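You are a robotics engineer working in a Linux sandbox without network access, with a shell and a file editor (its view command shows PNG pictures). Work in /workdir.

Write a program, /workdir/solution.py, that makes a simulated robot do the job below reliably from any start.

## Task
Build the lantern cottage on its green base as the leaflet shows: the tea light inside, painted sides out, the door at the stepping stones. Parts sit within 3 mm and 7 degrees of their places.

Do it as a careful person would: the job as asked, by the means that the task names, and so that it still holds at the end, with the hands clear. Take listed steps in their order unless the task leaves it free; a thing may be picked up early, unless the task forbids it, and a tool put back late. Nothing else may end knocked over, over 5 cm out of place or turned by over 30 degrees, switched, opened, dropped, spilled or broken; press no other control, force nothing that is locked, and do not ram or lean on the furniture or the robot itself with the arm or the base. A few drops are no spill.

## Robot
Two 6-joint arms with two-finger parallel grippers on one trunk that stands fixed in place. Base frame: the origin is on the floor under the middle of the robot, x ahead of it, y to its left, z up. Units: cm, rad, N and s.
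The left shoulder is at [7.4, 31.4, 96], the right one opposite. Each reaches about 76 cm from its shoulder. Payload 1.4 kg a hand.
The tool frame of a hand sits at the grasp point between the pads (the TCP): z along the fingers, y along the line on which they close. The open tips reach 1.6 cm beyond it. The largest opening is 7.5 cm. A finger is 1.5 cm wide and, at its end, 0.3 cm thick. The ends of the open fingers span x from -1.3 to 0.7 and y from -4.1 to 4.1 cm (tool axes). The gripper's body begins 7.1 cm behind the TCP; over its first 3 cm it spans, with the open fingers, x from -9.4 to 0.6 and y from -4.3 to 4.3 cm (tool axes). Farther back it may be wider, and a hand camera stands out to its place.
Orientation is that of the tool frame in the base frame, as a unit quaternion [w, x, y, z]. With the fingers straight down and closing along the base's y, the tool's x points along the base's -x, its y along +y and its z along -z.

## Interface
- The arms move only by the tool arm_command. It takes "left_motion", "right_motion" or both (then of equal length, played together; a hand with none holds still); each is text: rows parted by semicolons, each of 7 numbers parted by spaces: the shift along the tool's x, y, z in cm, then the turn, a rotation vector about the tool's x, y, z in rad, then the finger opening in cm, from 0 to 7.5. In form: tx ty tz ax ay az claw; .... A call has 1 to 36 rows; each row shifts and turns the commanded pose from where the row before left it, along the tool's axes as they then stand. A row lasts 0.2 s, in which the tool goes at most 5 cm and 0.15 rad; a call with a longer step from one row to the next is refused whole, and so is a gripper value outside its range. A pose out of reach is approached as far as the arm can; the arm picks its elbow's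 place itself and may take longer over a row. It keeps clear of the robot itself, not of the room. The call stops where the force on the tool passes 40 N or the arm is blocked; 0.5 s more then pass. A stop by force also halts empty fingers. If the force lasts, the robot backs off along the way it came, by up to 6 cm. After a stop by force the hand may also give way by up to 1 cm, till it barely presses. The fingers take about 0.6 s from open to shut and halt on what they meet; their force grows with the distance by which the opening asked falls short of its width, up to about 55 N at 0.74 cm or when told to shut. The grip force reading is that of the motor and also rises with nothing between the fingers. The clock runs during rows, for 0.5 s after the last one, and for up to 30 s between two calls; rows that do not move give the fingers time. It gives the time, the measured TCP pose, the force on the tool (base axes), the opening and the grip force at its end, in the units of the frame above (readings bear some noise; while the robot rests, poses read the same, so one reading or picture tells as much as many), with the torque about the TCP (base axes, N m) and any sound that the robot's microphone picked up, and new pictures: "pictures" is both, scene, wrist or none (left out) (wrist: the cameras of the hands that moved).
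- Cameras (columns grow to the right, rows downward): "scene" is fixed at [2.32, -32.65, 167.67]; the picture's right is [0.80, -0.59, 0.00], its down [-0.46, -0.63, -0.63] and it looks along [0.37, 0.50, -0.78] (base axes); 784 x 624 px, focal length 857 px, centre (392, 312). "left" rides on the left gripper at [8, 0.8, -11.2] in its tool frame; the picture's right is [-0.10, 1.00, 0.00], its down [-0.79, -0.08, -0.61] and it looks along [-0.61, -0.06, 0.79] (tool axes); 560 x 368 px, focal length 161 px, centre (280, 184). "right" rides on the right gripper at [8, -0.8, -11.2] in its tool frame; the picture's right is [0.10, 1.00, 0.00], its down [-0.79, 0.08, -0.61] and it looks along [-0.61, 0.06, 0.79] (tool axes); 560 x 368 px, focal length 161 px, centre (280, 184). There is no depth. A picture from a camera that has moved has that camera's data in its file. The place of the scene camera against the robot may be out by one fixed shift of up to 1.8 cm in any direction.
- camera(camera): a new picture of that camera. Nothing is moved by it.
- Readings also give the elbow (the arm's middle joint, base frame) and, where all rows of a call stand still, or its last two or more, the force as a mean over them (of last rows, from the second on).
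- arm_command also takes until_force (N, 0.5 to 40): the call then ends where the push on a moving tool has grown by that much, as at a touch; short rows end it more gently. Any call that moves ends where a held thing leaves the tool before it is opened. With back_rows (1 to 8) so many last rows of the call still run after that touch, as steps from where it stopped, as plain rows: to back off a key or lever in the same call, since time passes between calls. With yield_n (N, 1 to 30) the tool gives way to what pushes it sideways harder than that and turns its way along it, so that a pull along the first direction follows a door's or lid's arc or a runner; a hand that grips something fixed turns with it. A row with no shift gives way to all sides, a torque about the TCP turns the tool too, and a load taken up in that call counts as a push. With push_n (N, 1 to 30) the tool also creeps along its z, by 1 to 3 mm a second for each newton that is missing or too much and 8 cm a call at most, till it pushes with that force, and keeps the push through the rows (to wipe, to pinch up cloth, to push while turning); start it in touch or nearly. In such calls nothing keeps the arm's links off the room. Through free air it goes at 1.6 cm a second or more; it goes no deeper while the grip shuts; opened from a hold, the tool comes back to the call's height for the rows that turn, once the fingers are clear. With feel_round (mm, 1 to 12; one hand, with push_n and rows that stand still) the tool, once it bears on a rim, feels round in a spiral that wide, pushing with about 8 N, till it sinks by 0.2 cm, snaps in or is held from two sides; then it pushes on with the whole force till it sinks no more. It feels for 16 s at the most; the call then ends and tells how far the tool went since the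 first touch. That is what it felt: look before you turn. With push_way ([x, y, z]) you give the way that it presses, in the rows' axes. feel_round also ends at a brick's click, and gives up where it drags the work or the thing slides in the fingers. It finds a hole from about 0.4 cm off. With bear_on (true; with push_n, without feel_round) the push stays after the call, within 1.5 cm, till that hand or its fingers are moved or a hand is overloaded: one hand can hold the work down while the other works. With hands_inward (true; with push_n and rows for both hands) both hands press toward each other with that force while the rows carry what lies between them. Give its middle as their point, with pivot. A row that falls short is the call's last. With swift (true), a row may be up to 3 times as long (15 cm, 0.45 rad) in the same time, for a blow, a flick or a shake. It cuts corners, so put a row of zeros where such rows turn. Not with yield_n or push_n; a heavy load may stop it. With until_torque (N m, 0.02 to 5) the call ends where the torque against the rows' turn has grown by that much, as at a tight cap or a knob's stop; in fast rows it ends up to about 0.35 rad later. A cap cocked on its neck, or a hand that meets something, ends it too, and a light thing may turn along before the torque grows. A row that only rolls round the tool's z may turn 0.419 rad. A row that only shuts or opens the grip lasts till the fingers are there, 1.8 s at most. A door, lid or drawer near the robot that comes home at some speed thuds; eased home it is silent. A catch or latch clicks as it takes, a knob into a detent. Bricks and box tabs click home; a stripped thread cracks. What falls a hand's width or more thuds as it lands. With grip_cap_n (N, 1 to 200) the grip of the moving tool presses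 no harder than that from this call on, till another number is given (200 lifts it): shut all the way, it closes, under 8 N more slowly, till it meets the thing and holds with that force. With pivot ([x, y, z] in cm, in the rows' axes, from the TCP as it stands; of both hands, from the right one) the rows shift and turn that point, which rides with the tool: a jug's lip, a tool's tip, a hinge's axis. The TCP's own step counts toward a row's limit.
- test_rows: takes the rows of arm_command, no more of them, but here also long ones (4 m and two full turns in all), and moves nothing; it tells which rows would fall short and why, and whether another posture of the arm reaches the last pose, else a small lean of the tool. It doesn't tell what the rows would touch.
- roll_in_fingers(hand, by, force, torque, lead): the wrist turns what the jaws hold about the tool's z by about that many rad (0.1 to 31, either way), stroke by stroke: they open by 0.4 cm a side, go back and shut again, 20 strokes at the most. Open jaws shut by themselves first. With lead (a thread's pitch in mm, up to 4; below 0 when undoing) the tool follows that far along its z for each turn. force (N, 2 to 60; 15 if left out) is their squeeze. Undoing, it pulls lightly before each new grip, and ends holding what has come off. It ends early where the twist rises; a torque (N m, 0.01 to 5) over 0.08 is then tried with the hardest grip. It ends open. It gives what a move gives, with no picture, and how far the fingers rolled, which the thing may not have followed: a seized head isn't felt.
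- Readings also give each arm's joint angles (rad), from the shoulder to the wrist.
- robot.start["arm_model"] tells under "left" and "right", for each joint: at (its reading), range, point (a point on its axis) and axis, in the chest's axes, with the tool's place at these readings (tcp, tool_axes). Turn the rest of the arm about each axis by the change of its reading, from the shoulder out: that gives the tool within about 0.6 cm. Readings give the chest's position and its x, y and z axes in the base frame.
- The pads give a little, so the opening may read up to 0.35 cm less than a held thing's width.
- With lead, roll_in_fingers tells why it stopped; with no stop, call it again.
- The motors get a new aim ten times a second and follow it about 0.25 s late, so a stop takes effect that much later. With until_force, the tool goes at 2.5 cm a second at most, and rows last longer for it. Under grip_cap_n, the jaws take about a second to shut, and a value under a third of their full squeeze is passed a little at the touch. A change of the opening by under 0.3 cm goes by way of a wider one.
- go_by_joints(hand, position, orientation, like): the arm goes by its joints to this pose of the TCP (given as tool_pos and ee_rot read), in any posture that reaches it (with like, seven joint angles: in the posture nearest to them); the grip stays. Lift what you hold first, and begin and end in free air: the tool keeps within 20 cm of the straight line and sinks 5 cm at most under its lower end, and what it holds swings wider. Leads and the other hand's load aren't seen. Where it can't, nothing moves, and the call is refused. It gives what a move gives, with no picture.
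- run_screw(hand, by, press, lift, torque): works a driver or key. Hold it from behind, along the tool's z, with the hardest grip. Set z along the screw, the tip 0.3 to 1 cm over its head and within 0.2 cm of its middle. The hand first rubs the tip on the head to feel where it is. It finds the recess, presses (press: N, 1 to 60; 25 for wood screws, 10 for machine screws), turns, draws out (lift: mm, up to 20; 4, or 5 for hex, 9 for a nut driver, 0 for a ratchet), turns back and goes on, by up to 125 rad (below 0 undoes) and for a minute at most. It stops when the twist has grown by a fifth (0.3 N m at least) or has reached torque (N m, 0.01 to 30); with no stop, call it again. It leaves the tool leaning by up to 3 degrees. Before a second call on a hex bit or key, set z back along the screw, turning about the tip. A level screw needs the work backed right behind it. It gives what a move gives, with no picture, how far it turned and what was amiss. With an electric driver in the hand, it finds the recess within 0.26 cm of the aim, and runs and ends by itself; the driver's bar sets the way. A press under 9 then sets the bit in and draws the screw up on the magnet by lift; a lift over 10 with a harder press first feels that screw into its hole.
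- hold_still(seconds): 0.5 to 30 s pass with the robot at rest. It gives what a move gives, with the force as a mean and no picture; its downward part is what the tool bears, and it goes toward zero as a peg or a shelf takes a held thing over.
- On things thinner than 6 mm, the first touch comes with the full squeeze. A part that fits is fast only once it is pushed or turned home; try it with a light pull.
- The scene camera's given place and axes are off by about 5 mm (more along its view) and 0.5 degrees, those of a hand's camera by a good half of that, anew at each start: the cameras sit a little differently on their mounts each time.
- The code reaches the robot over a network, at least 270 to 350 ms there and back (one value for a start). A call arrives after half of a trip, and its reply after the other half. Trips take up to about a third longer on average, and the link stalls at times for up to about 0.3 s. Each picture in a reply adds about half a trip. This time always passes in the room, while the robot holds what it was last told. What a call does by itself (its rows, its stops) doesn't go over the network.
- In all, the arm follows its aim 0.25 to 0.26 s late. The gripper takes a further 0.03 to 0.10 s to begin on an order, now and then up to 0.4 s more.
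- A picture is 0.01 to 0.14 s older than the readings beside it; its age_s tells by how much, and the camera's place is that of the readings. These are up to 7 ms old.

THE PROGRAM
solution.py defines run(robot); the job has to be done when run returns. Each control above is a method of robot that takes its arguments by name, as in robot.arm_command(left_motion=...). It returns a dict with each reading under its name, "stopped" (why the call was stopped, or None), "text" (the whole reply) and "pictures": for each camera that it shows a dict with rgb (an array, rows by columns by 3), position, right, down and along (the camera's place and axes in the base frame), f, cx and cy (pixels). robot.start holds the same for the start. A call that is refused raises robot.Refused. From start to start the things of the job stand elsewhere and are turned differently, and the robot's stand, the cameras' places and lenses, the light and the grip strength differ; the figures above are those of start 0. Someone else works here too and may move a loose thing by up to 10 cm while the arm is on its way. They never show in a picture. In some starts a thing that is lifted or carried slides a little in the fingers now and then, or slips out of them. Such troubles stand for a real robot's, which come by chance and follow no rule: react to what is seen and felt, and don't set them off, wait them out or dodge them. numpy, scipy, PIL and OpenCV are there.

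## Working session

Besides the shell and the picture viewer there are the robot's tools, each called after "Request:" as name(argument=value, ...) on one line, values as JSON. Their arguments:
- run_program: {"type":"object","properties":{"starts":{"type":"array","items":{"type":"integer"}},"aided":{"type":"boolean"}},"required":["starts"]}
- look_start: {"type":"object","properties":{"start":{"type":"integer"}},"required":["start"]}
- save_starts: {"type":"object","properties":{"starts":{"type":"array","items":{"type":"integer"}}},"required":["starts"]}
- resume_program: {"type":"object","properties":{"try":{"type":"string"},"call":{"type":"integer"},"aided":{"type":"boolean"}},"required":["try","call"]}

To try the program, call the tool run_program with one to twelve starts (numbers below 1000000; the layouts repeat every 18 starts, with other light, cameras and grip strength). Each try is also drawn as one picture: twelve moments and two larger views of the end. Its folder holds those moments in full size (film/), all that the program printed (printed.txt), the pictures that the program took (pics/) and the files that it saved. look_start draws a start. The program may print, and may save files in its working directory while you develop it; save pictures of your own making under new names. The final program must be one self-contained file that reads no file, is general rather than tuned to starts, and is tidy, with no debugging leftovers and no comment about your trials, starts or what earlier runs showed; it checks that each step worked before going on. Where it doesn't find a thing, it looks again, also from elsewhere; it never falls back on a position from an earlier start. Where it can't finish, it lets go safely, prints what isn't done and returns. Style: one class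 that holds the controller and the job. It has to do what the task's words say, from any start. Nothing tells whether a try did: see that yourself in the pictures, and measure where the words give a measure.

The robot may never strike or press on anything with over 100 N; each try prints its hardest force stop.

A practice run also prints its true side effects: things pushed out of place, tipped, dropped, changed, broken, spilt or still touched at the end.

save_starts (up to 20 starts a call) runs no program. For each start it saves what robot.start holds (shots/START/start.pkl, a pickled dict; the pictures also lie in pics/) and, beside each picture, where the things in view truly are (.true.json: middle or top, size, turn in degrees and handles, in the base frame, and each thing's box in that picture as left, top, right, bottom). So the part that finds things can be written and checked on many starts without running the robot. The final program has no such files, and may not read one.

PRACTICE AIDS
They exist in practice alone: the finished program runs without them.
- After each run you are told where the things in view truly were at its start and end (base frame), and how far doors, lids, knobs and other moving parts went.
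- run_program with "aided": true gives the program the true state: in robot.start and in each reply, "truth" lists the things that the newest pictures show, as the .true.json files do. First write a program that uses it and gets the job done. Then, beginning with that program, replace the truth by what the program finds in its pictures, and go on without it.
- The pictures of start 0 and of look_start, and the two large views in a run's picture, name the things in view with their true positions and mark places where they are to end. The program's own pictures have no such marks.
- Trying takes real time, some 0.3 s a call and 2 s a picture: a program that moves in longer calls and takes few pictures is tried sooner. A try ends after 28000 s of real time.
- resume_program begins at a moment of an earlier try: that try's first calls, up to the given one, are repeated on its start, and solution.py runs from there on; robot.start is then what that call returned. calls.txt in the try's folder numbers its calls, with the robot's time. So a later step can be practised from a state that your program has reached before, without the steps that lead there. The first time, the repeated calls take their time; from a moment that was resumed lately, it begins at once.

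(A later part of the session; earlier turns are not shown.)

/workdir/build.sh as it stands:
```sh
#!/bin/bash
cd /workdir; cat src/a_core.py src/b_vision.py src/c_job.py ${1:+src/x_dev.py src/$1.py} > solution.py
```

```bash
cd /workdir && cat src/b_vision.py
```

```text
# ---------------------------------------------------------------- frames and views

def frame(name, pose, parent=None, shape=None, **more):
    """Something with an uncertain pose, which may ride on a parent and may have a solid model."""
    return Record(name=name, pose=pose, prior=pose, cov=None, parent=parent, shape=shape, lost=False, **more)


def expect(item, pose, cov):
    """Sets where a frame is thought to be, and how surely, in its parent's axes."""
    axes = np.kron(np.eye(2), pose[:3, :3])
    item.pose = item.prior = pose
    item.cov = axes.T @ cov @ axes


def lineage(item):
    return [item] + (lineage(item.parent) if item.parent else [])


def where(item):
    return where(item.parent) @ item.pose if item.parent else item.pose


def rides_on(item, carrier):
    return any(link is carrier for link in lineage(item))


def missing(item):
    return any(link.lost for link in lineage(item))


def view_of(picture, camera, **more):
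    return Record(camera=camera, image=picture["rgb"].astype(np.float32), likeness=None, focal=picture["f"],
                  centre=np.array([picture["cx"], picture["cy"]]) - 0.5,
                  limits=np.array(picture["rgb"].shape[1::-1]), **more)


def altered(record, **changes):
    return Record(**{**vars(record), **changes})


def project(view, points):
    return points[..., :2] / np.maximum(points[..., 2:], 1e-3) * view.focal + view.centre


def rays(view, pixels):
    ways = np.c_[(pixels - view.centre) / view.focal, np.ones(len(pixels))]
    return ways / size(ways)[:, None]


def sample(image, pixels):
    grid = pixels.astype(np.float32).reshape(len(pixels), -1, 2)
    found = cv2.remap(image, grid[..., 0], grid[..., 1], cv2.INTER_LINEAR, borderMode=cv2.BORDER_REPLICATE)
    return found.reshape(pixels.shape[:-1] + image.shape[2:])


def toward(origin, ways, middle, radius):
    """Which rays pass through a ball."""
    gap = middle - origin
    outside = gap @ gap - radius**2
    return np.nonzero(ways @ gap > np.sqrt(outside))[0] if outside > 0 else np.arange(len(ways))


def passage(solid, origin, ways, grow=0.0):
    """Where rays enter and leave a convex solid, and by which faces."""
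    slope = ways @ solid.normals.T
    slope[np.abs(slope) < 1e-9] = 1e-9
    depth = (solid.levels + grow - solid.normals @ origin) / slope
    enter, leave = np.where(slope < 0, depth, -1e9), np.where(slope > 0, depth, 1e9)
    return enter.max(1), leave.min(1), enter.argmax(1), leave.argmin(1)


def on_table(view, pixels):
    camera = where(view.camera)
    ways = rays(view, pixels) @ camera[:3, :3].T
    return camera[:2, 3] + ways[:, :2] * (TABLE - camera[2, 3]) / np.minimum(ways[:, 2:], -0.01)


def inside(outline, points):
    """How far points lie inside a convex outline that runs anticlockwise."""
    run = np.roll(outline, -1, 0) - outline
    normals = run[:, ::-1] * (-1, 1) / size(run)[:, None]
    return (points @ normals.T - (outline * normals).sum(1)).min(-1)


def cast(view, pixels):
    """What the models show at these pixels: depth, normal, paint and the body's number."""
    camera = where(view.camera)
    ways = rays(view, pixels)
    fall = -ways @ camera[2, :3]
    depth = np.where(fall > 0.05, (camera[2, 3] - TABLE) / np.maximum(fall, 0.05), 1e4)
    normal = np.tile([0.0, 0.0, 1.0], (len(ways), 1))
    paint = np.where(inside(view.table, on_table(view, pixels)) > 0, PAINT["table"], PAINT["any"])
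    owner = np.full(len(ways), -1)
    for number, body in enumerate(view.bodies):
        pose = where(body)
        local = inverse(pose) @ camera
        origin, local_ways = local[:3, 3], ways @ local[:3, :3].T
        near = toward(origin, local_ways, body.shape.middle, body.shape.radius)
        for solid in body.shape.solids if len(near) else ():
            hit = near[toward(origin, local_ways[near], solid.middle, solid.radius)]
            if not len(hit):
                continue
            enter, leave, face, _ = passage(solid, origin, local_ways[hit])
            normals, paints = solid.normals[face], solid.paints[face]
            for cut in solid.cuts:
                start, end, _, inner = passage(cut, origin, local_ways[hit], 1e-3)
                hollow = (start <= enter) & (enter < end)
                enter = np.where(hollow, end, enter)
                normals[hollow], paints[hollow] = -cut.normals[inner[hollow]], cut.paints[inner[hollow]]
            first = (0 < enter) & (enter < leave) & (enter < depth[hit])
            hit = hit[first]
            depth[hit], paint[hit], owner[hit] = enter[first], paints[first], number
            normal[hit] = normals[first] @ pose[:3, :3].T
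    return depth, normal, paint, owner


def keep(marks, which):
    return Record(**{name: values[which] for name, values in vars(marks).items()})


def edge_marks(view, names, gap):
    """Points on the visible edges of the named bodies, with the paints on their two sides."""
    to_camera = inverse(where(view.camera))
    rows = []
    for number, body in enumerate(view.bodies):
        if body.name not in names:
            continue
        shape, pose = body.shape, to_camera @ where(body)
        front = np.einsum("ekj,ej->ek", shape.flanks, inverse(pose)[:3, 3] - shape.edges[:, 0]) > 0
        ends = carry(pose, shape.edges)
        run = np.diff(project(view, ends), axis=1)[:, 0]
        length = size(run)
        shown = (~shape.smooth | (front[:, 0] != front[:, 1])) & (ends[..., 2].min(1) > 1) & (length > 0.7)
        count = np.where(shown, np.clip(np.round(length / gap), 1, 60), 0).astype(int)
        edge = np.repeat(np.arange(len(count)), count)
        part = (np.arange(len(edge)) - np.repeat(np.cumsum(count) - count, count) + 0.5) / count[edge]
        point = shape.edges[edge, 0] + part[:, None] * (shape.edges[edge, 1] - shape.edges[edge, 0])
        seen = carry(pose, point)
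        rows.append((np.full(len(edge), number), point, project(view, seen), size(seen),
                     run[edge, ::-1] * (-1, 1) / length[edge, None], np.minimum(length[edge] / count[edge] / gap, 1)))
    if not rows:
        return None
    marks = Record(**dict(zip(("body", "point", "pixel", "depth", "across", "weight"), map(np.concatenate, zip(*rows)))))
    marks = keep(marks, ((marks.pixel > 3) & (marks.pixel < view.limits - 4)).all(1))
    marks = keep(marks, cast(view, marks.pixel)[0] > marks.depth - 0.04)
    beside = marks.pixel[:, None] + np.array([-2, -0.5, 0.5, 2])[:, None] * marks.across[:, None]
    depth, normal, paint, owner = (found.reshape((-1, 4) + found.shape[1:])
                                   for found in cast(view, beside.reshape(-1, 2)))
    change = (paint[:, 1:] != paint[:, :-1]) | ((normal[:, 1:] * normal[:, :-1]).sum(-1) < 0.8)
    own = (owner == marks.body[:, None]) & (np.abs(depth / marks.depth[:, None] - 1) < 0.005 + 6 / view.focal)
    robot = np.array([body.name.startswith(tuple(SIDE)) for body in view.bodies] + [False])
    marks.paint = paint
    marks.weight *= np.where(change[:, 0] | change[:, 2], 0.25, 1)
    marks.sure = np.where((paint == PAINT["any"]).any(1), 0.25, 1)
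    marks = keep(marks, change[:, 1] & own[:, 1:3].any(1) & (robot[marks.body] | ~robot[owner].any(1)))
    return marks if len(marks.body) else None


def tone(colour):
    """Log colour as red and blue against green, and brightness."""
    level = np.log(np.maximum(colour, 0) + 8.0)
    return np.stack([level[..., 0] - level[..., 1], level[..., 2] - level[..., 1], level.mean(-1)], -1)


TONES = tone(np.array(list(COLOURS.values()), float))


def mismatch(found, paint):
    """How unlike a paint a tone is; gloss may wash its colour out."""
    hue, wanted = found[..., :2], TONES[paint][..., :2]
    strength = np.clip((hue * wanted).sum(-1) / ((wanted**2).sum(-1) + 1e-4), 0.55, 1.35)
    miss = ((hue - strength[..., None] * wanted)**2).sum(-1) / 0.11**2 + ((found[..., 2] - TONES[paint][..., 2]) / 0.6)**2
    return np.where(paint == PAINT["any"], 3.0, miss)


def match_edges(view, marks, reach):
    """Gives each mark its three likeliest edges in the picture, within reach pixels."""
    places = np.arange(-reach - 2, reach + 2.01, 0.5)
    line = marks.pixel[:, None] + places[:, None] * marks.across[:, None]
    along = marks.across[:, None, ::-1] * (1, -1)
    colour = sum(sample(view.image, line + side * along) for side in (-0.9, 0, 0.9)) / 3
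    slope = size(2 * (colour[:, 5:-3] - colour[:, 3:-5]) + colour[:, 6:-2] - colour[:, 2:-6]) / 4
    before, after = tone((colour[:, :-8] + colour[:, 1:-7]) / 2), tone((colour[:, 8:] + colour[:, 7:-1]) / 2)
    paint = marks.paint[:, :, None]
    quality = slope**2 / (slope**2 + 25)
    for found, near, far in ((before, 1, 0), (after, 2, 3)):
        quality *= 0.1 + np.exp(-np.minimum(mismatch(found, paint[:, near]), mismatch(found, paint[:, far])) / 4)
    jump, wanted = after - before, TONES[paint[:, 2]] - TONES[paint[:, 1]]
    contrast = (jump**2 * (0.6, 0.6, 3)).sum(-1)
    expected = (wanted**2 * (1, 1, 0.15)).sum(-1) + 0.02
    agreement = np.clip(2.5 * (jump * wanted * (1, 1, 0.15)).sum(-1) / expected, 0.02, 1)
    quality *= contrast / (contrast + 0.06) * (agreement + (1 - agreement) * 0.02 / expected)
    quality[:, [0, -1]] = 0
    quality[:, 1:-1] *= (slope[:, 1:-1] > slope[:, :-2]) & (slope[:, 1:-1] >= slope[:, 2:])
    best = np.clip(np.argsort(-quality, 1)[:, :3], 1, slope.shape[1] - 2)
    left, top, right = (np.take_along_axis(slope, best + k, 1) for k in (-1, 0, 1))
    marks.found = places[4 + best] + np.clip((left - right) / np.minimum(4 * (left - 2 * top + right), -1e-6), -0.25, 0.25)
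    marks.quality = np.take_along_axis(quality, best, 1)
    return marks


def edge_errors(view, marks, columns, blur):
    """The marks' distances from their edges, their weights, and how the frames would change them."""
    camera = where(view.camera)
    poses = np.array([where(body) for body in view.bodies])[marks.body]
    points = carry(poses, marks.point[:, None])[:, 0]
    seen = carry(inverse(camera), points)
    gaps = ((project(view, seen) - marks.pixel) * marks.across).sum(1)[:, None] - marks.found
    belief = marks.quality * np.exp(-0.5 * (gaps / blur)**2)
    total = belief.sum(1)
    marks.hit = marks.weight * total / (total + 0.04)
    pull = np.c_[marks.across, -(marks.across * seen[:, :2]).sum(1) / seen[:, 2]] * view.focal / seen[:, 2:]
    pull = pull @ camera[:3, :3].T
    slopes = np.zeros((len(points), 6 * len(columns)))
    movers = [(item, marks.body == number, 1) for number in np.unique(marks.body) for item in lineage(view.bodies[number])]
    for item, rows, sign in movers + [(item, slice(None), -1) for item in lineage(view.camera)]:
        if id(item) in columns:
            pose = where(item)
            local = pull[rows] @ pose[:3, :3]
            slopes[rows, columns[id(item)]] += sign * np.c_[local, np.cross(carry(inverse(pose), points[rows]), local)]
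    return (belief * gaps).sum(1) / (total + 1e-12), marks.hit, slopes


# Stages of a fit: how far to search for edges, and the blurs with which they are weighed, in pixels.
FINE = ((4, (2, 1.2, 0.8)), (2.5, (0.7, 0.6)))
NEAR = ((10, (5, 3.5, 2.5)),) + FINE
WIDE = ((25, (15, 10, 7, 5)), (18, (7, 5))) + NEAR


def fit(views, free, bodies, stages):
    """Moves the free frames so that the bodies' edges lie on those in the pictures.

    Returns for each body's name the length of edge in view and the share of it that was found.
    """
    names = [body.name for body in bodies]
    columns = {id(item): slice(6 * i, 6 * i + 6) for i, item in enumerate(free)}
    priors = np.array([item.prior for item in free])
    stiffness = block_diag(*[np.linalg.inv(item.cov) for item in free])
    for reach, blurs in stages:
        marked = [(view, edge_marks(view, names, 2.5 if reach < 5 else 4)) for view in views]
        marked = [(view, match_edges(view, marks, reach)) for view, marks in marked if marks]
        for blur in np.repeat(blurs, 2):
            normal = stiffness.copy()
            pull = stiffness @ between(priors, np.array([item.pose for item in free])).ravel()
            for view, marks in marked:
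                errors, weights, slopes = edge_errors(view, marks, columns, blur)
                weighted = slopes.T * weights / max(blur, 0.9)**2
                normal += weighted @ slopes
                pull += weighted @ errors
            for item, change in zip(free, step(-np.linalg.solve(normal, pull).reshape(-1, 6))):
                item.pose = item.pose @ change
    sums = {name: np.zeros(2) for name in names}
    for view, marks in marked:
        for number in np.unique(marks.body):
            rows = marks.body == number
            sums[view.bodies[number].name] += marks.weight[rows] @ marks.sure[rows], marks.hit[rows] @ marks.sure[rows]
    return {name: Record(length=length, share=hit / (length + 1e-9)) for name, (length, hit) in sums.items()}


# ---------------------------------------------------------------- searching by colour

def lattice(xs, ys):
    return np.stack(np.meshgrid(xs, ys), -1).reshape(-1, 2)


def likeness(view):
    """How well each pixel suits each paint; one on the table must also be like those around it."""
    if view.likeness is None:
        tones = tone(cv2.GaussianBlur(view.image, (0, 0), 0.6))
        view.likeness = np.stack([np.exp(-mismatch(tones, paint) / 4) for paint in PAINT.values()], -1).astype(np.float32)
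        table = view.likeness[..., PAINT["table"]]
        around = cv2.GaussianBlur(np.dstack([tones, np.ones_like(table)]) * (table[..., None]**3 + 1e-6), (0, 0), 12)
        table *= np.exp(-(((tones - around[..., :3] / around[..., 3:]) / (0.09, 0.13, 0.4))**2).sum(-1))
    return view.likeness


def table_top(view):
    """Points of the table's plane where the picture has the table's colour."""
    mask = (likeness(view)[..., PAINT["table"]] > 0.5) & (tone(view.image)[..., :2] > (0.02, 0.13)).all(-1)
    mask = cv2.erode(mask.astype(np.uint8), np.ones((5, 5)))
    _, labels, stats, _ = cv2.connectedComponentsWithStats(mask)
    pixels = np.argwhere((mask > 0) & (stats[labels, cv2.CC_STAT_AREA] > 800))[::5, ::-1]
    points = on_table(view, pixels)
    return points[size(points - where(view.camera)[:2, 3]) < 75]


def scorer(view, members):
    """A function that tells how much better the picture is explained with painted points at given places.

    It also takes points around those, which the other bodies should explain.
    """
    rest = altered(view, bodies=[body for body in view.bodies if not any(body is member for member in members)])
    width, height = view.limits
    grid = lattice(np.arange(0.5, width, 2), np.arange(0.5, height, 2))
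    depth, _, paint, _ = cast(rest, grid)
    depth[inside(view.table, on_table(view, grid)) < 0] = -np.inf
    depth, paint = (found.reshape(height // 2, -1).repeat(2, 0).repeat(2, 1) for found in (depth, paint))
    likes = likeness(view)
    plain = np.maximum(np.take_along_axis(likes, paint[..., None], -1), likes[..., [PAINT["table"]]])
    gains = np.concatenate([likes - plain, plain - 1], -1)
    to_camera = inverse(where(view.camera))

    def gain(points, paints):
        seen = carry(to_camera, points)
        pixels = project(view, seen) + 0.5
        within = np.clip(pixels, 0, view.limits - 1)
        u, v = np.moveaxis(within.astype(int), -1, 0)
        return gains[v, u, paints] * ((pixels == within).all(-1) & (size(seen) < depth[v, u] + 1))

    def score(moves, points, paints, around):
        return gain(moves[:, None] + points, paints).sum(-1) * (1 + gain(moves[:, None] + around, -1).mean(-1))
    return score


def silhouette(view, members, middle, radius):
    """Points on the members as the camera sees them, their paints, and points just around them."""
    pose = shift(*where(view.camera)[:3, 3])
    reach = size(middle - pose[:3, 3])
    pose[:3, :3] = Rotation.align_vectors(middle - pose[:3, 3], (0, 0, 1))[0].as_matrix()
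    lens = altered(view, camera=frame("lens", pose), bodies=members, focal=14 * reach / radius, centre=np.full(2, 15.5))
    pixels = lattice(range(32), range(32))
    depth, _, paint, owner = cast(lens, pixels)
    own = owner >= 0
    near = cv2.dilate(own.astype(np.uint8).reshape(32, 32), np.ones((5, 5))).ravel() > 0
    points = carry(pose, rays(lens, pixels) * np.where(own, depth, np.minimum(depth, reach))[:, None])
    return points[own], paint[own], points[(near | ~own.any()) & ~own]


def search(views, item, attitudes, places):
    """The likeliest poses of a thing with its riders, among rows of attitudes and places on the table."""
    members = [body for body in views[0].bodies if rides_on(body, item)]
    scores = [scorer(view, members) for view in views]
    item.pose = np.eye(4)
    cloud = np.concatenate([carry(where(member), member.shape.outline) for member in members])
    middle = (cloud.min(0) + cloud.max(0)) / 2
    radius = size(cloud - middle).max()
    attitudes = attitudes.copy()
    attitudes[..., :2, 3] -= carry(attitudes, middle[None])[..., 0, :2]
    spots, promise = np.pad(places, ((0, 0), (0, 1))), np.zeros(len(places))
    around = np.array([(x, y, TABLE) for x, y in ring(1.2 * radius + 1)])
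    for member, score in product(members, scores):
        shape = member.shape
        core = carry(attitudes.reshape(-1, 4, 4) @ where(member), 0.75 * shape.outline + 0.25 * shape.middle)
        core = np.random.default_rng(0).choice(core.reshape(-1, 3), 32)
        promise += np.maximum(score(spots, core, shape.solids[0].paints[-2], around),
                              0.6 * score(spots, core, PAINT["white"], around))
    moves = np.pad(lattice(range(-4, 5), range(-4, 5)), ((0, 0), (0, 1))) * max(radius / 11, 0.3)
    large, found = radius > 4, []
    for _ in range(3 if large else 12):
        spot = spots[promise.argmax()]
        promise[size(spots - spot) < 0.5 * radius + 1.5] = -np.inf
        for row in attitudes:
            totals = []
            for attitude in row:
                item.pose = shift(*spot) @ attitude
                centre = carry(item.pose, middle[None])[0]
                totals.append(sum(score(moves, *silhouette(view, members, centre, radius)) for view, score in zip(views, scores)))
            best = np.max(totals, 1)
            peaks = [i for i in np.argsort(-best) if not large or best[i] >= max(best[i - 1], best[(i + 1) % len(best)])]
            found += [(best[i], shift(*(spot + moves[totals[i].argmax()])) @ row[i]) for i in peaks[:3]]
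    return [pose for _, pose in sorted(found, key=lambda entry: -entry[0])[:5 if large else 9]]
```

```bash
cd /workdir && cat src/x_dev.py; cat tmp/fmt.sh; cat tmp/p3.py
```

```text
# ================================================================ development harness
import pickle, time, os, traceback
np.set_printoptions(precision=2, suppress=True, linewidth=220)
UNITS = np.array([1, 1, 1, 1 / DEG, 1 / DEG, 1 / DEG])


def true_things(tr):
    W = {}
    for t in tr:
        n = t['name'].replace('cottage ', '').replace('electric ', '').replace('slotted ', '')
        if n not in MODELS: continue
        T = shift(*t['centre'][:2], t['foot_top_z'][0]) @ turn('z', t['yaw'] * DEG)
        if n == 'base': T = T @ shift(-1.99, 1.19)
        W.setdefault(n, []).append(T)
    return W


class Tap:
    def __init__(s, robot):
        s.r = robot; s.start = robot.start; s.Refused = robot.Refused; s.log = [('start', {}, robot.start)]; s.truth = robot.start.get('truth')
    def __getattr__(s, name):
        def call(**kw):
            r = getattr(s.r, name)(**kw); s.log.append((name, kw, r))
            if r.get('truth'): s.truth = r['truth']
            if r.get('stopped'): print('   STOPPED', r['stopped'])
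            for line in r['text'].split('\n'):
                if 'sound' in line or 'heard' in line or 'thud' in line or 'reach' in line: print('   TEXT', line)
            return r
        return call


def draw(view, k=2):
    a = cv2.resize(view.image.astype(np.uint8), None, fx=k, fy=k, interpolation=cv2.INTER_CUBIC)
    m = edge_marks(view, [b.name for b in view.bodies[2:]], 2.5)
    if m is None: return a[:, :, ::-1]
    edge_errors(view, match_edges(view, m, 2.5), {}, .6)
    for u, h in zip(m.pixel, m.hit / m.weight):
        cv2.circle(a, tuple(np.round(((u + .5) * k - .5) * 16).astype(int).tolist()), 12, (0, 255, 255) if h > .5 else (255, 0, 0), -1, cv2.LINE_AA, 4)
    return a[:, :, ::-1]


def six(v): return '[' + ' '.join('%.2f' % x for x in v * UNITS) + ']'


class Dev(CottageBuilder):
    n = 0; current = None; save = True; stats = {}
    def examine(s, views, wanted=None):
        t = time.process_time(); seen = super().examine(views, wanted)
        for v in views:
            s.n += 1
            if s.save: cv2.imwrite('look%03d.jpg' % s.n, draw(v))
        ld = s.load(v.tool.name); extra = ''
        if ld:
            extra = ' grip ' + six(between(np.eye(4), ld.parent.pose))
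            if s.current and s.current[0] is ld:
                w = s.current[1].way; R = inverse((where(w.carrier) if w.carrier else np.eye(4)) @ w.seat) @ where(ld); c = (carry(R, w.corner) - w.corner)[0]
                c[:2] *= np.where(w.sides, w.sides, 1); h = v.tool.name
                extra += ' rel ' + six(np.r_[c, between(np.eye(4), R)[3:]]) + ' lag ' + six(offset(v.tool.reading, s.command[h]))
        print('  look', s.n, 'c%d' % (len(s.robot.log) - 1), 't%d' % s.reply['time_s'], 'surp', six(offset(v.tool.prior, v.tool.pose)) + extra,
              ', '.join('%s %d %.2f' % (k, x.length, x.share) for k, x in seen.items() if x.length > 10 and (x.share < .65 or (ld and k == ld.name) or len(views) > 1)),
              'LOST' * any(i.lost for i in s.things.values()), *[i.name for i in s.things.values() if i.lost], '%.1fs' % (time.process_time() - t))
        return seen
    def find(s, item, views, *a, **k):
        old = where(item); best = super().find(item, views, *a, **k)
        print('   find', item.name, a, k, 'none' if not best else 'merit %d at %s moved %s' % (best.merit, where(item)[:3, 3], six(offset(old, where(item)))))
        return best
    def plan(s, part):
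        t = time.process_time(); p = super().plan(part)
        print(' plan', part.name, p.hand, '%.1f' % p.cost, 'way', p.way.index, 'give', between(np.eye(4), p.give)[3:] / DEG, 'grasp', p.grasp[:3, 3], p.grasp[:3, 2], '%.1fs' % (time.process_time() - t))
        return p
    def tr(s, part):
        if s.robot.truth: print('   TRUTH', [(t['centre'], t.get('yaw'), t.get('tilt'), t.get('foot_top_z')) for t in s.robot.truth if part.kind in t['name']])
    def pick(s, part, plan):
        print('PICK', part.name, plan.hand, 'c%d' % (len(s.robot.log) - 1)); s.current = None
        super().pick(part, plan); print('   width', s.reply[plan.hand + '_gripper_width'])
    def place(s, part, plan):
        print('PLACE', part.name, plan.hand, 'way', plan.way.index, 'c%d' % (len(s.robot.log) - 1)); s.current = part, plan
        super().place(part, plan)
        print('RESULT', part.name, 'held' if s.load(plan.hand) else ('seated' if s.seated(part) else 'table' if not plan.way.carrier else 'NOT SEATED'), '' if s.load(plan.hand) else six(between(plan.way.seat, part.pose))); s.tr(part)
    repeats = 1
    def lead_in(s, hand, part, way, goals):
        s.n0 = s.n; ok = super().lead_in(hand, part, way, goals); print('   caught', ok, 'looks', s.n - s.n0); s.tr(part)
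        if not ok: s.stats.setdefault(part.name, []).append('x')
        return ok
    def sunk(s, part, way):
        ok = super().sunk(part, way); print('   sunk', ok); s.tr(part)
        s.stats.setdefault(part.name, []).append('OK' if ok else 'high')
        return ok and s.stats[part.name].count('OK') >= s.repeats
    def back_off(s):
        s.stats.setdefault('setbacks', []).append(LAST[0]); super().back_off()


LOG = None; LAST = ['']; say = print
def print(*a):
    LAST[0] = ' '.join(map(str, a))
    if LOG: say(*a, file=LOG, flush=True)
    else: say(*a)
cat tmp/o1.txt tmp/o2.txt | sed 's/give \[0. 0. 0.\]//; s/ [0-9.]*s$//' | uniq | awk '/^layout/{printf "\n%s:", $0; next} {gsub(/^ +/,""); printf " | %s", $0}' | sed 's/window gable/WG/g; s/door gable/DG/g; s/first wall/W1/g; s/second wall/W2/g; s/tea light/TL/g; s/ left/ L/g; s/ right/ R/g; s/way None/TABLE/g; s/ way [0-9]*//g' | cut -c1-330
# offline: plans and routes for all layouts from truth, with a kinematic fake robot
import sys
for f in ('a_core','b_vision','c_job','x_dev'): exec(compile(open(f'/workdir/src/{f}.py').read(),f'/workdir/src/{f}.py','exec'))
sys.path.insert(0,'/workdir/dev'); import util
TABLES={}
def world(s):
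    tr=util.truth(s)+util.truth(s+18)+util.truth(s+36); return {k:v[0] for k,v in true_things([t for t in tr if 'yaw' in t and 'foot_top_z' in t]).items()}
class Sim(CottageBuilder):
    rows=0
    def play(s,hand,commands):
        commands=np.array(commands); s.rows+=len(commands)
        sl=solve(hand,commands)[1].min()
        if sl<.3: print('      slack %.1f'%sl,sys._getframe(1).f_code.co_name,sys._getframe(2).f_code.co_name)
        s.command[hand]=commands[-1]; s.reply=dict(s.reply); w=s.opening[hand]
        s.reply[hand+'_gripper_width']=w if w else s.want
        s.note(hand,commands[-1])
    def glide(s,hand,goals,pace=.6,lag=None): super().glide(hand,goals,pace,np.zeros(6))
    def look(s,hand,wanted=None): pass
    def lead_in(s,hand,part,way,goals):
        s.glide(hand,goals(np.r_[[way.start],way.catch,way.righting])); return True
    def pick(s,part,plan): s.want=KINDS[part.kind].width; super().pick(part,plan)
    def plan(s,part):
        t=time.process_time(); p=super().plan(part)
        if not part.parent or 'grip' not in part.parent.name or p.cost>7:
            print('  ',part.name,p.hand,'%.1f'%p.cost,'way',p.way.index,'give',between(np.eye(4),p.give)[3:]/DEG,'%.1fs'%(time.process_time()-t))
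        return p
    def survey(s):
        W=s.W
        for n,it in s.things.items():
            it.lost=False; it.known=True
            if it.parent: continue
            if it.kind=='stand': T=W[n[:-8]]@shift(0,-3.5,-.7)
            else: T=W[n]
            expect(it,T,ON_TABLE)
        s.table=s.tab
        for h in SIDE: s.command[h]=PARK[h]; s.note(h,PARK[h])
TAB={0:(31,-28,92,69),1:(31,-41,90,53),2:(26,-33,86,63),3:(31,-48,91,48),4:(31,-38,90,57),5:(26,-27,86,65),6:(31,-38,91,59),7:(25,-42,82,54),8:(26,-32,86,64),9:(31,-43,92,54),10:(26,-43,86,53),11:(21,-28,80,66),12:(26,-33,86,63),13:(26,-33,86,63),14:(31,-36,92,61),15:(27,-48,85,46),16:(26,-37,87,59),17:(26,-37,87,59)}
if __name__=='__main__':
  for k in map(int,sys.argv[1:]):
    class R: start=pickle.load(open(f'/workdir/shots/{k}/start.pkl','rb'))
    b=Sim(R); b.W=world(k); x0,y0,x1,y1=TAB[k]; b.tab=np.array([(x0,y0),(x1,y0),(x1,y1),(x0,y1)],float)
    if 'leaflet' not in b.W: b.W['leaflet']=shift(76,b.W['base'][1,3],74)@turn('z',-np.pi/2)
    b.__class__=Sim; print('layout',k); t=time.time(); b.build(); print('  left',[p.name for ps in b.unfinished() for p in ps],'rows',b.rows,'%ds'%(time.time()-t))
```

```bash
cd /workdir && ./build.sh e6 && python -c "import ast;ast.parse(open('solution.py').read())"
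```

```text
(no output)
```

Request:
run_program(starts=[12,2,7,11,0], aided=true)

```text
start 12: the program ran to its end; ended at 552 s after 281 calls; force stops 0; side effects: none; picture: runs/011_start12/film.png
truly, at the start (base frame, cm): cottage base middle [43.5, 14.9, 76.1], turned 178.0 degrees; door gable middle [55.8, 35.4, 80.0], turned -70.0 degrees; cottage wall middle [49.2, 33.0, 77.7], turned -70.0 degrees; window gable middle [54.0, -11.5, 80.0], turned -83.0 degrees; cottage wall middle [47.1, -12.4, 77.7], turned -83.0 degrees; cottage roof middle [44.5, 52.9, 78.5], turned -105.0 degrees; chimney middle [34.9, 1.3, 75.4], turned 60.0 degrees; electric tea light middle [39.1, -8.6, 75.8], turned 16.0 degrees; door lever middle [8.9, 67.2, 102.1], turned to -0.0 degrees (shut 0.0, open 40.0); slotted stand middle [50.5, -12.0, 74.8], turned -83.0 degrees; slotted stand middle [52.5, 34.2, 74.8], turned -70.0 degrees
truly, at the end (base frame, cm): cottage base middle [43.5, 14.9, 76.1], turned 178.0 degrees; door gable middle [45.6, 18.0, 80.5], turned 178.0 degrees; window gable middle [45.3, 9.2, 80.5], turned -2.0 degrees; cottage wall middle [41.6, 13.6, 78.2], turned -92.0 degrees; cottage roof middle [45.5, 13.7, 84.3], turned 178.0 degrees; chimney middle [45.4, 10.1, 89.0], turned 0.0 degrees; slotted stand middle [52.0, 34.1, 74.8], turned -70.0 degrees; slotted stand middle [49.9, -11.7, 74.8], turned -83.0 degrees
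truly, parts that move: door lever turns from 0 (shut) to 40 (open) degrees: -0 at the start, -0 to -0 on the way, -0 at the end
left [] {'tea light': 'OK OK', 'window gable': 'OK OK', 'second wall': 'OK OK', 'first wall': 'OK OK', 'door gable': 'OK OK', 'roof': 'OK OK', 'setbacks': 'the roof is not where it was', 'chimney': 'OK OK'} wall 800 cpu 96

start 2: the program ran to its end; ended at 1254 s after 771 calls; force stops 0; side effects: lc roof is still touched; picture: runs/011_start2/film.png
truly, at the start (base frame, cm): cottage base middle [44.1, 12.8, 76.1], turned 178.0 degrees; door gable middle [55.6, 32.7, 80.0], turned -99.0 degrees; cottage wall middle [48.7, 33.7, 77.7], turned -99.0 degrees; window gable middle [56.6, -3.3, 80.0], turned -90.0 degrees; cottage wall middle [49.6, -3.2, 77.7], turned -90.0 degrees; cottage roof middle [36.6, 51.1, 78.5], turned -146.0 degrees; chimney middle [50.5, -17.9, 75.4], turned -142.0 degrees; electric tea light middle [40.0, -1.7, 75.8], turned 161.0 degrees; slotted stand middle [52.1, 33.2, 74.8], turned -99.0 degrees; slotted stand middle [53.1, -3.3, 74.8], turned -90.0 degrees
truly, at the end (base frame, cm): cottage base middle [50.7, 13.6, 76.1], turned 177.0 degrees; door gable middle [52.9, 16.8, 80.5], turned 177.0 degrees; cottage wall middle [49.3, 12.4, 78.3], turned -93.0 degrees; window gable middle [52.1, 2.9, 76.5], turned -3.0 degrees; cottage wall middle [55.9, 12.1, 78.3], turned 87.0 degrees; cottage roof middle [23.6, 35.4, 95.8], turned -78.0 degrees; chimney middle [50.5, -17.9, 75.4], turned -142.0 degrees; electric tea light middle [52.7, 12.3, 77.0], turned 8.0 degrees; slotted stand middle [52.0, 33.2, 74.8], turned -99.0 degrees
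left ['roof', 'chimney'] {'tea light': 'OK high OK', 'window gable': 'OK x x x OK', 'second wall': 'OK x OK', 'first wall': 'OK OK', 'door gable': 'OK OK', 'setbacks': 'the left arm was stopped in row 6 (left hand): the arm was blocked; the commanded pose is now the measured one the left arm was stopped in row 4 (left hand): the arm was blocked (forearm on something outside); the commanded pose is now the measured one the roof is not where it was', 'roof': 'high high high OK OK OK OK OK OK OK OK OK OK OK OK OK OK OK OK OK'} wall 1863 cpu 228

start 7: the program ran to its end; ended at 1381 s after 676 calls; force stops 0; side effects: lc front is still touched; picture: runs/011_start7/film.png
truly, at the start (base frame, cm): cottage base middle [49.2, 4.1, 76.1], turned 91.0 degrees; door gable middle [51.7, 23.2, 80.0], turned -89.0 degrees; cottage wall middle [44.7, 23.1, 77.7], turned -89.0 degrees; window gable middle [54.8, -16.4, 80.0], turned -100.0 degrees; cottage wall middle [47.9, -15.2, 77.7], turned -100.0 degrees; cottage roof middle [37.2, 39.8, 78.5], turned 138.0 degrees; chimney middle [48.9, -30.6, 75.4], turned -91.0 degrees; electric tea light middle [34.4, -9.9, 75.8], turned -36.0 degrees; slotted stand middle [51.3, -15.8, 74.8], turned -100.0 degrees; slotted stand middle [48.2, 23.1, 74.8], turned -89.0 degrees; leaflet middle [71.4, -5.5, 87.3], turned -84.0 degrees
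truly, at the end (base frame, cm): cottage base middle [48.3, 3.4, 76.1], turned 89.0 degrees; door gable middle [13.2, 1.7, 91.1], turned 20.0 degrees; cottage wall middle [47.1, 5.3, 78.2], turned 178.0 degrees; window gable middle [42.6, 1.6, 80.5], turned -92.0 degrees; cottage wall middle [46.9, -2.3, 78.2], turned -2.0 degrees; cottage roof middle [37.2, 39.8, 78.5], turned 138.0 degrees; chimney middle [48.9, -30.6, 75.4], turned -91.0 degrees; electric tea light middle [47.0, 1.5, 77.4], turned -60.0 degrees; slotted stand middle [48.1, 23.1, 74.8], turned -89.0 degrees
truly, parts that move: door lever turns from 0 (shut) to 40 (open) degrees: -0 at the start, -0 to -0 on the way, -0 at the end
left ['door gable', 'roof', 'chimney'] {'tea light': 'OK OK', 'window gable': 'OK OK', 'second wall': 'OK OK', 'first wall': 'x x x x x x x x x x x x high high x high high x high x high high high high high OK OK', 'setbacks': "the right hand doesn't get to its aim the base is not where it was the base is not where it was the base is not where it was the base is not where it was the base is not where it was the base is not where it was the base is not where it was the base is not where it was", 'door gable': 'x'} wall 2174 cpu 235

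start 11: the program ran to its end; ended at 676 s after 375 calls; force stops 0; side effects: none; picture: runs/011_start11/film.png
truly, at the start (base frame, cm): cottage base middle [48.2, 17.7, 76.1], turned -85.0 degrees; door gable middle [53.5, 34.9, 80.0], turned -102.0 degrees; cottage wall middle [46.7, 36.4, 77.7], turned -102.0 degrees; window gable middle [52.9, -3.1, 80.0], turned -106.0 degrees; cottage wall middle [46.2, -1.2, 77.7], turned -106.0 degrees; cottage roof middle [32.6, 37.1, 78.5], turned -15.0 degrees; chimney middle [36.4, 2.1, 75.4], turned -142.0 degrees; electric tea light middle [27.5, 22.4, 75.8], turned -146.0 degrees; slotted stand middle [49.5, -2.2, 74.8], turned -106.0 degrees; slotted stand middle [50.1, 35.6, 74.8], turned -102.0 degrees
truly, at the end (base frame, cm): cottage base middle [48.3, 18.0, 76.1], turned -87.0 degrees; door gable middle [45.0, 19.7, 80.5], turned -87.0 degrees; cottage wall middle [49.1, 23.8, 78.2], turned -177.0 degrees; window gable middle [53.8, 20.2, 80.5], turned 93.0 degrees; cottage wall middle [49.6, 16.3, 78.2], turned 3.0 degrees; cottage roof middle [49.3, 20.0, 84.3], turned -87.0 degrees; chimney middle [53.0, 20.3, 89.0], turned 3.0 degrees; slotted stand middle [50.0, 35.7, 74.8], turned -101.0 degrees
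left [] {'tea light': 'OK OK', 'window gable': 'high OK OK high x OK', 'first wall': 'OK x OK', 'second wall': 'x OK x OK', 'door gable': 'OK OK', 'roof': 'OK OK', 'chimney': 'OK OK'} wall 1033 cpu 113

start 0: the program ran to its end; ended at 789 s after 430 calls; force stops 0; side effects: none; picture: runs/011_start0/film.png
truly, at the start (base frame, cm): cottage base middle [44.3, 15.6, 76.1], turned 101.0 degrees; door gable middle [56.1, 36.3, 80.0], turned -80.0 degrees; cottage wall middle [49.2, 35.1, 77.7], turned -80.0 degrees; window gable middle [54.5, -2.1, 80.0], turned -87.0 degrees; cottage wall middle [47.5, -2.4, 77.7], turned -87.0 degrees; cottage roof middle [43.2, 53.2, 78.5], turned -67.0 degrees; chimney middle [62.2, -0.5, 75.4], turned 0.0 degrees; electric tea light middle [38.0, -7.1, 75.8], turned 29.0 degrees; slotted stand middle [52.6, 35.7, 74.8], turned -80.0 degrees; door middle [-15.0, 72.2, 99.9], turned to 0.0 degrees (shut 0.0, open 100.0)
truly, at the end (base frame, cm): cottage base middle [44.3, 15.7, 76.1], turned 101.0 degrees; door gable middle [47.9, 14.3, 80.5], turned 101.0 degrees; window gable middle [39.2, 12.6, 80.5], turned -79.0 degrees; cottage wall middle [44.1, 9.7, 78.2], turned 11.0 degrees; cottage roof middle [43.6, 13.5, 84.3], turned 101.0 degrees; chimney middle [40.2, 12.8, 89.0], turned 12.0 degrees; electric tea light middle [43.6, 13.5, 77.0], turned 101.0 degrees; slotted stand middle [52.5, 35.7, 74.8], turned -80.0 degrees
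truly, parts that move: door turns from 0 (shut) to 100 (open) degrees: 0 at the start, 0 to 0 on the way, 0 at the end; door lever turns from 0 (shut) to 40 (open) degrees: -0 at the start, -0 to -0 on the way, -0 at the end
left [] {'tea light': 'OK OK', 'window gable': 'OK high OK', 'second wall': 'OK OK', 'first wall': 'OK OK', 'door gable': 'x x x x x x OK x x x x x x x x OK', 'setbacks': 'the roof slipped out of the fingers the chimney is not where it was', 'roof': 'OK OK', 'chimney': 'OK OK'} wall 1209 cpu 125
```

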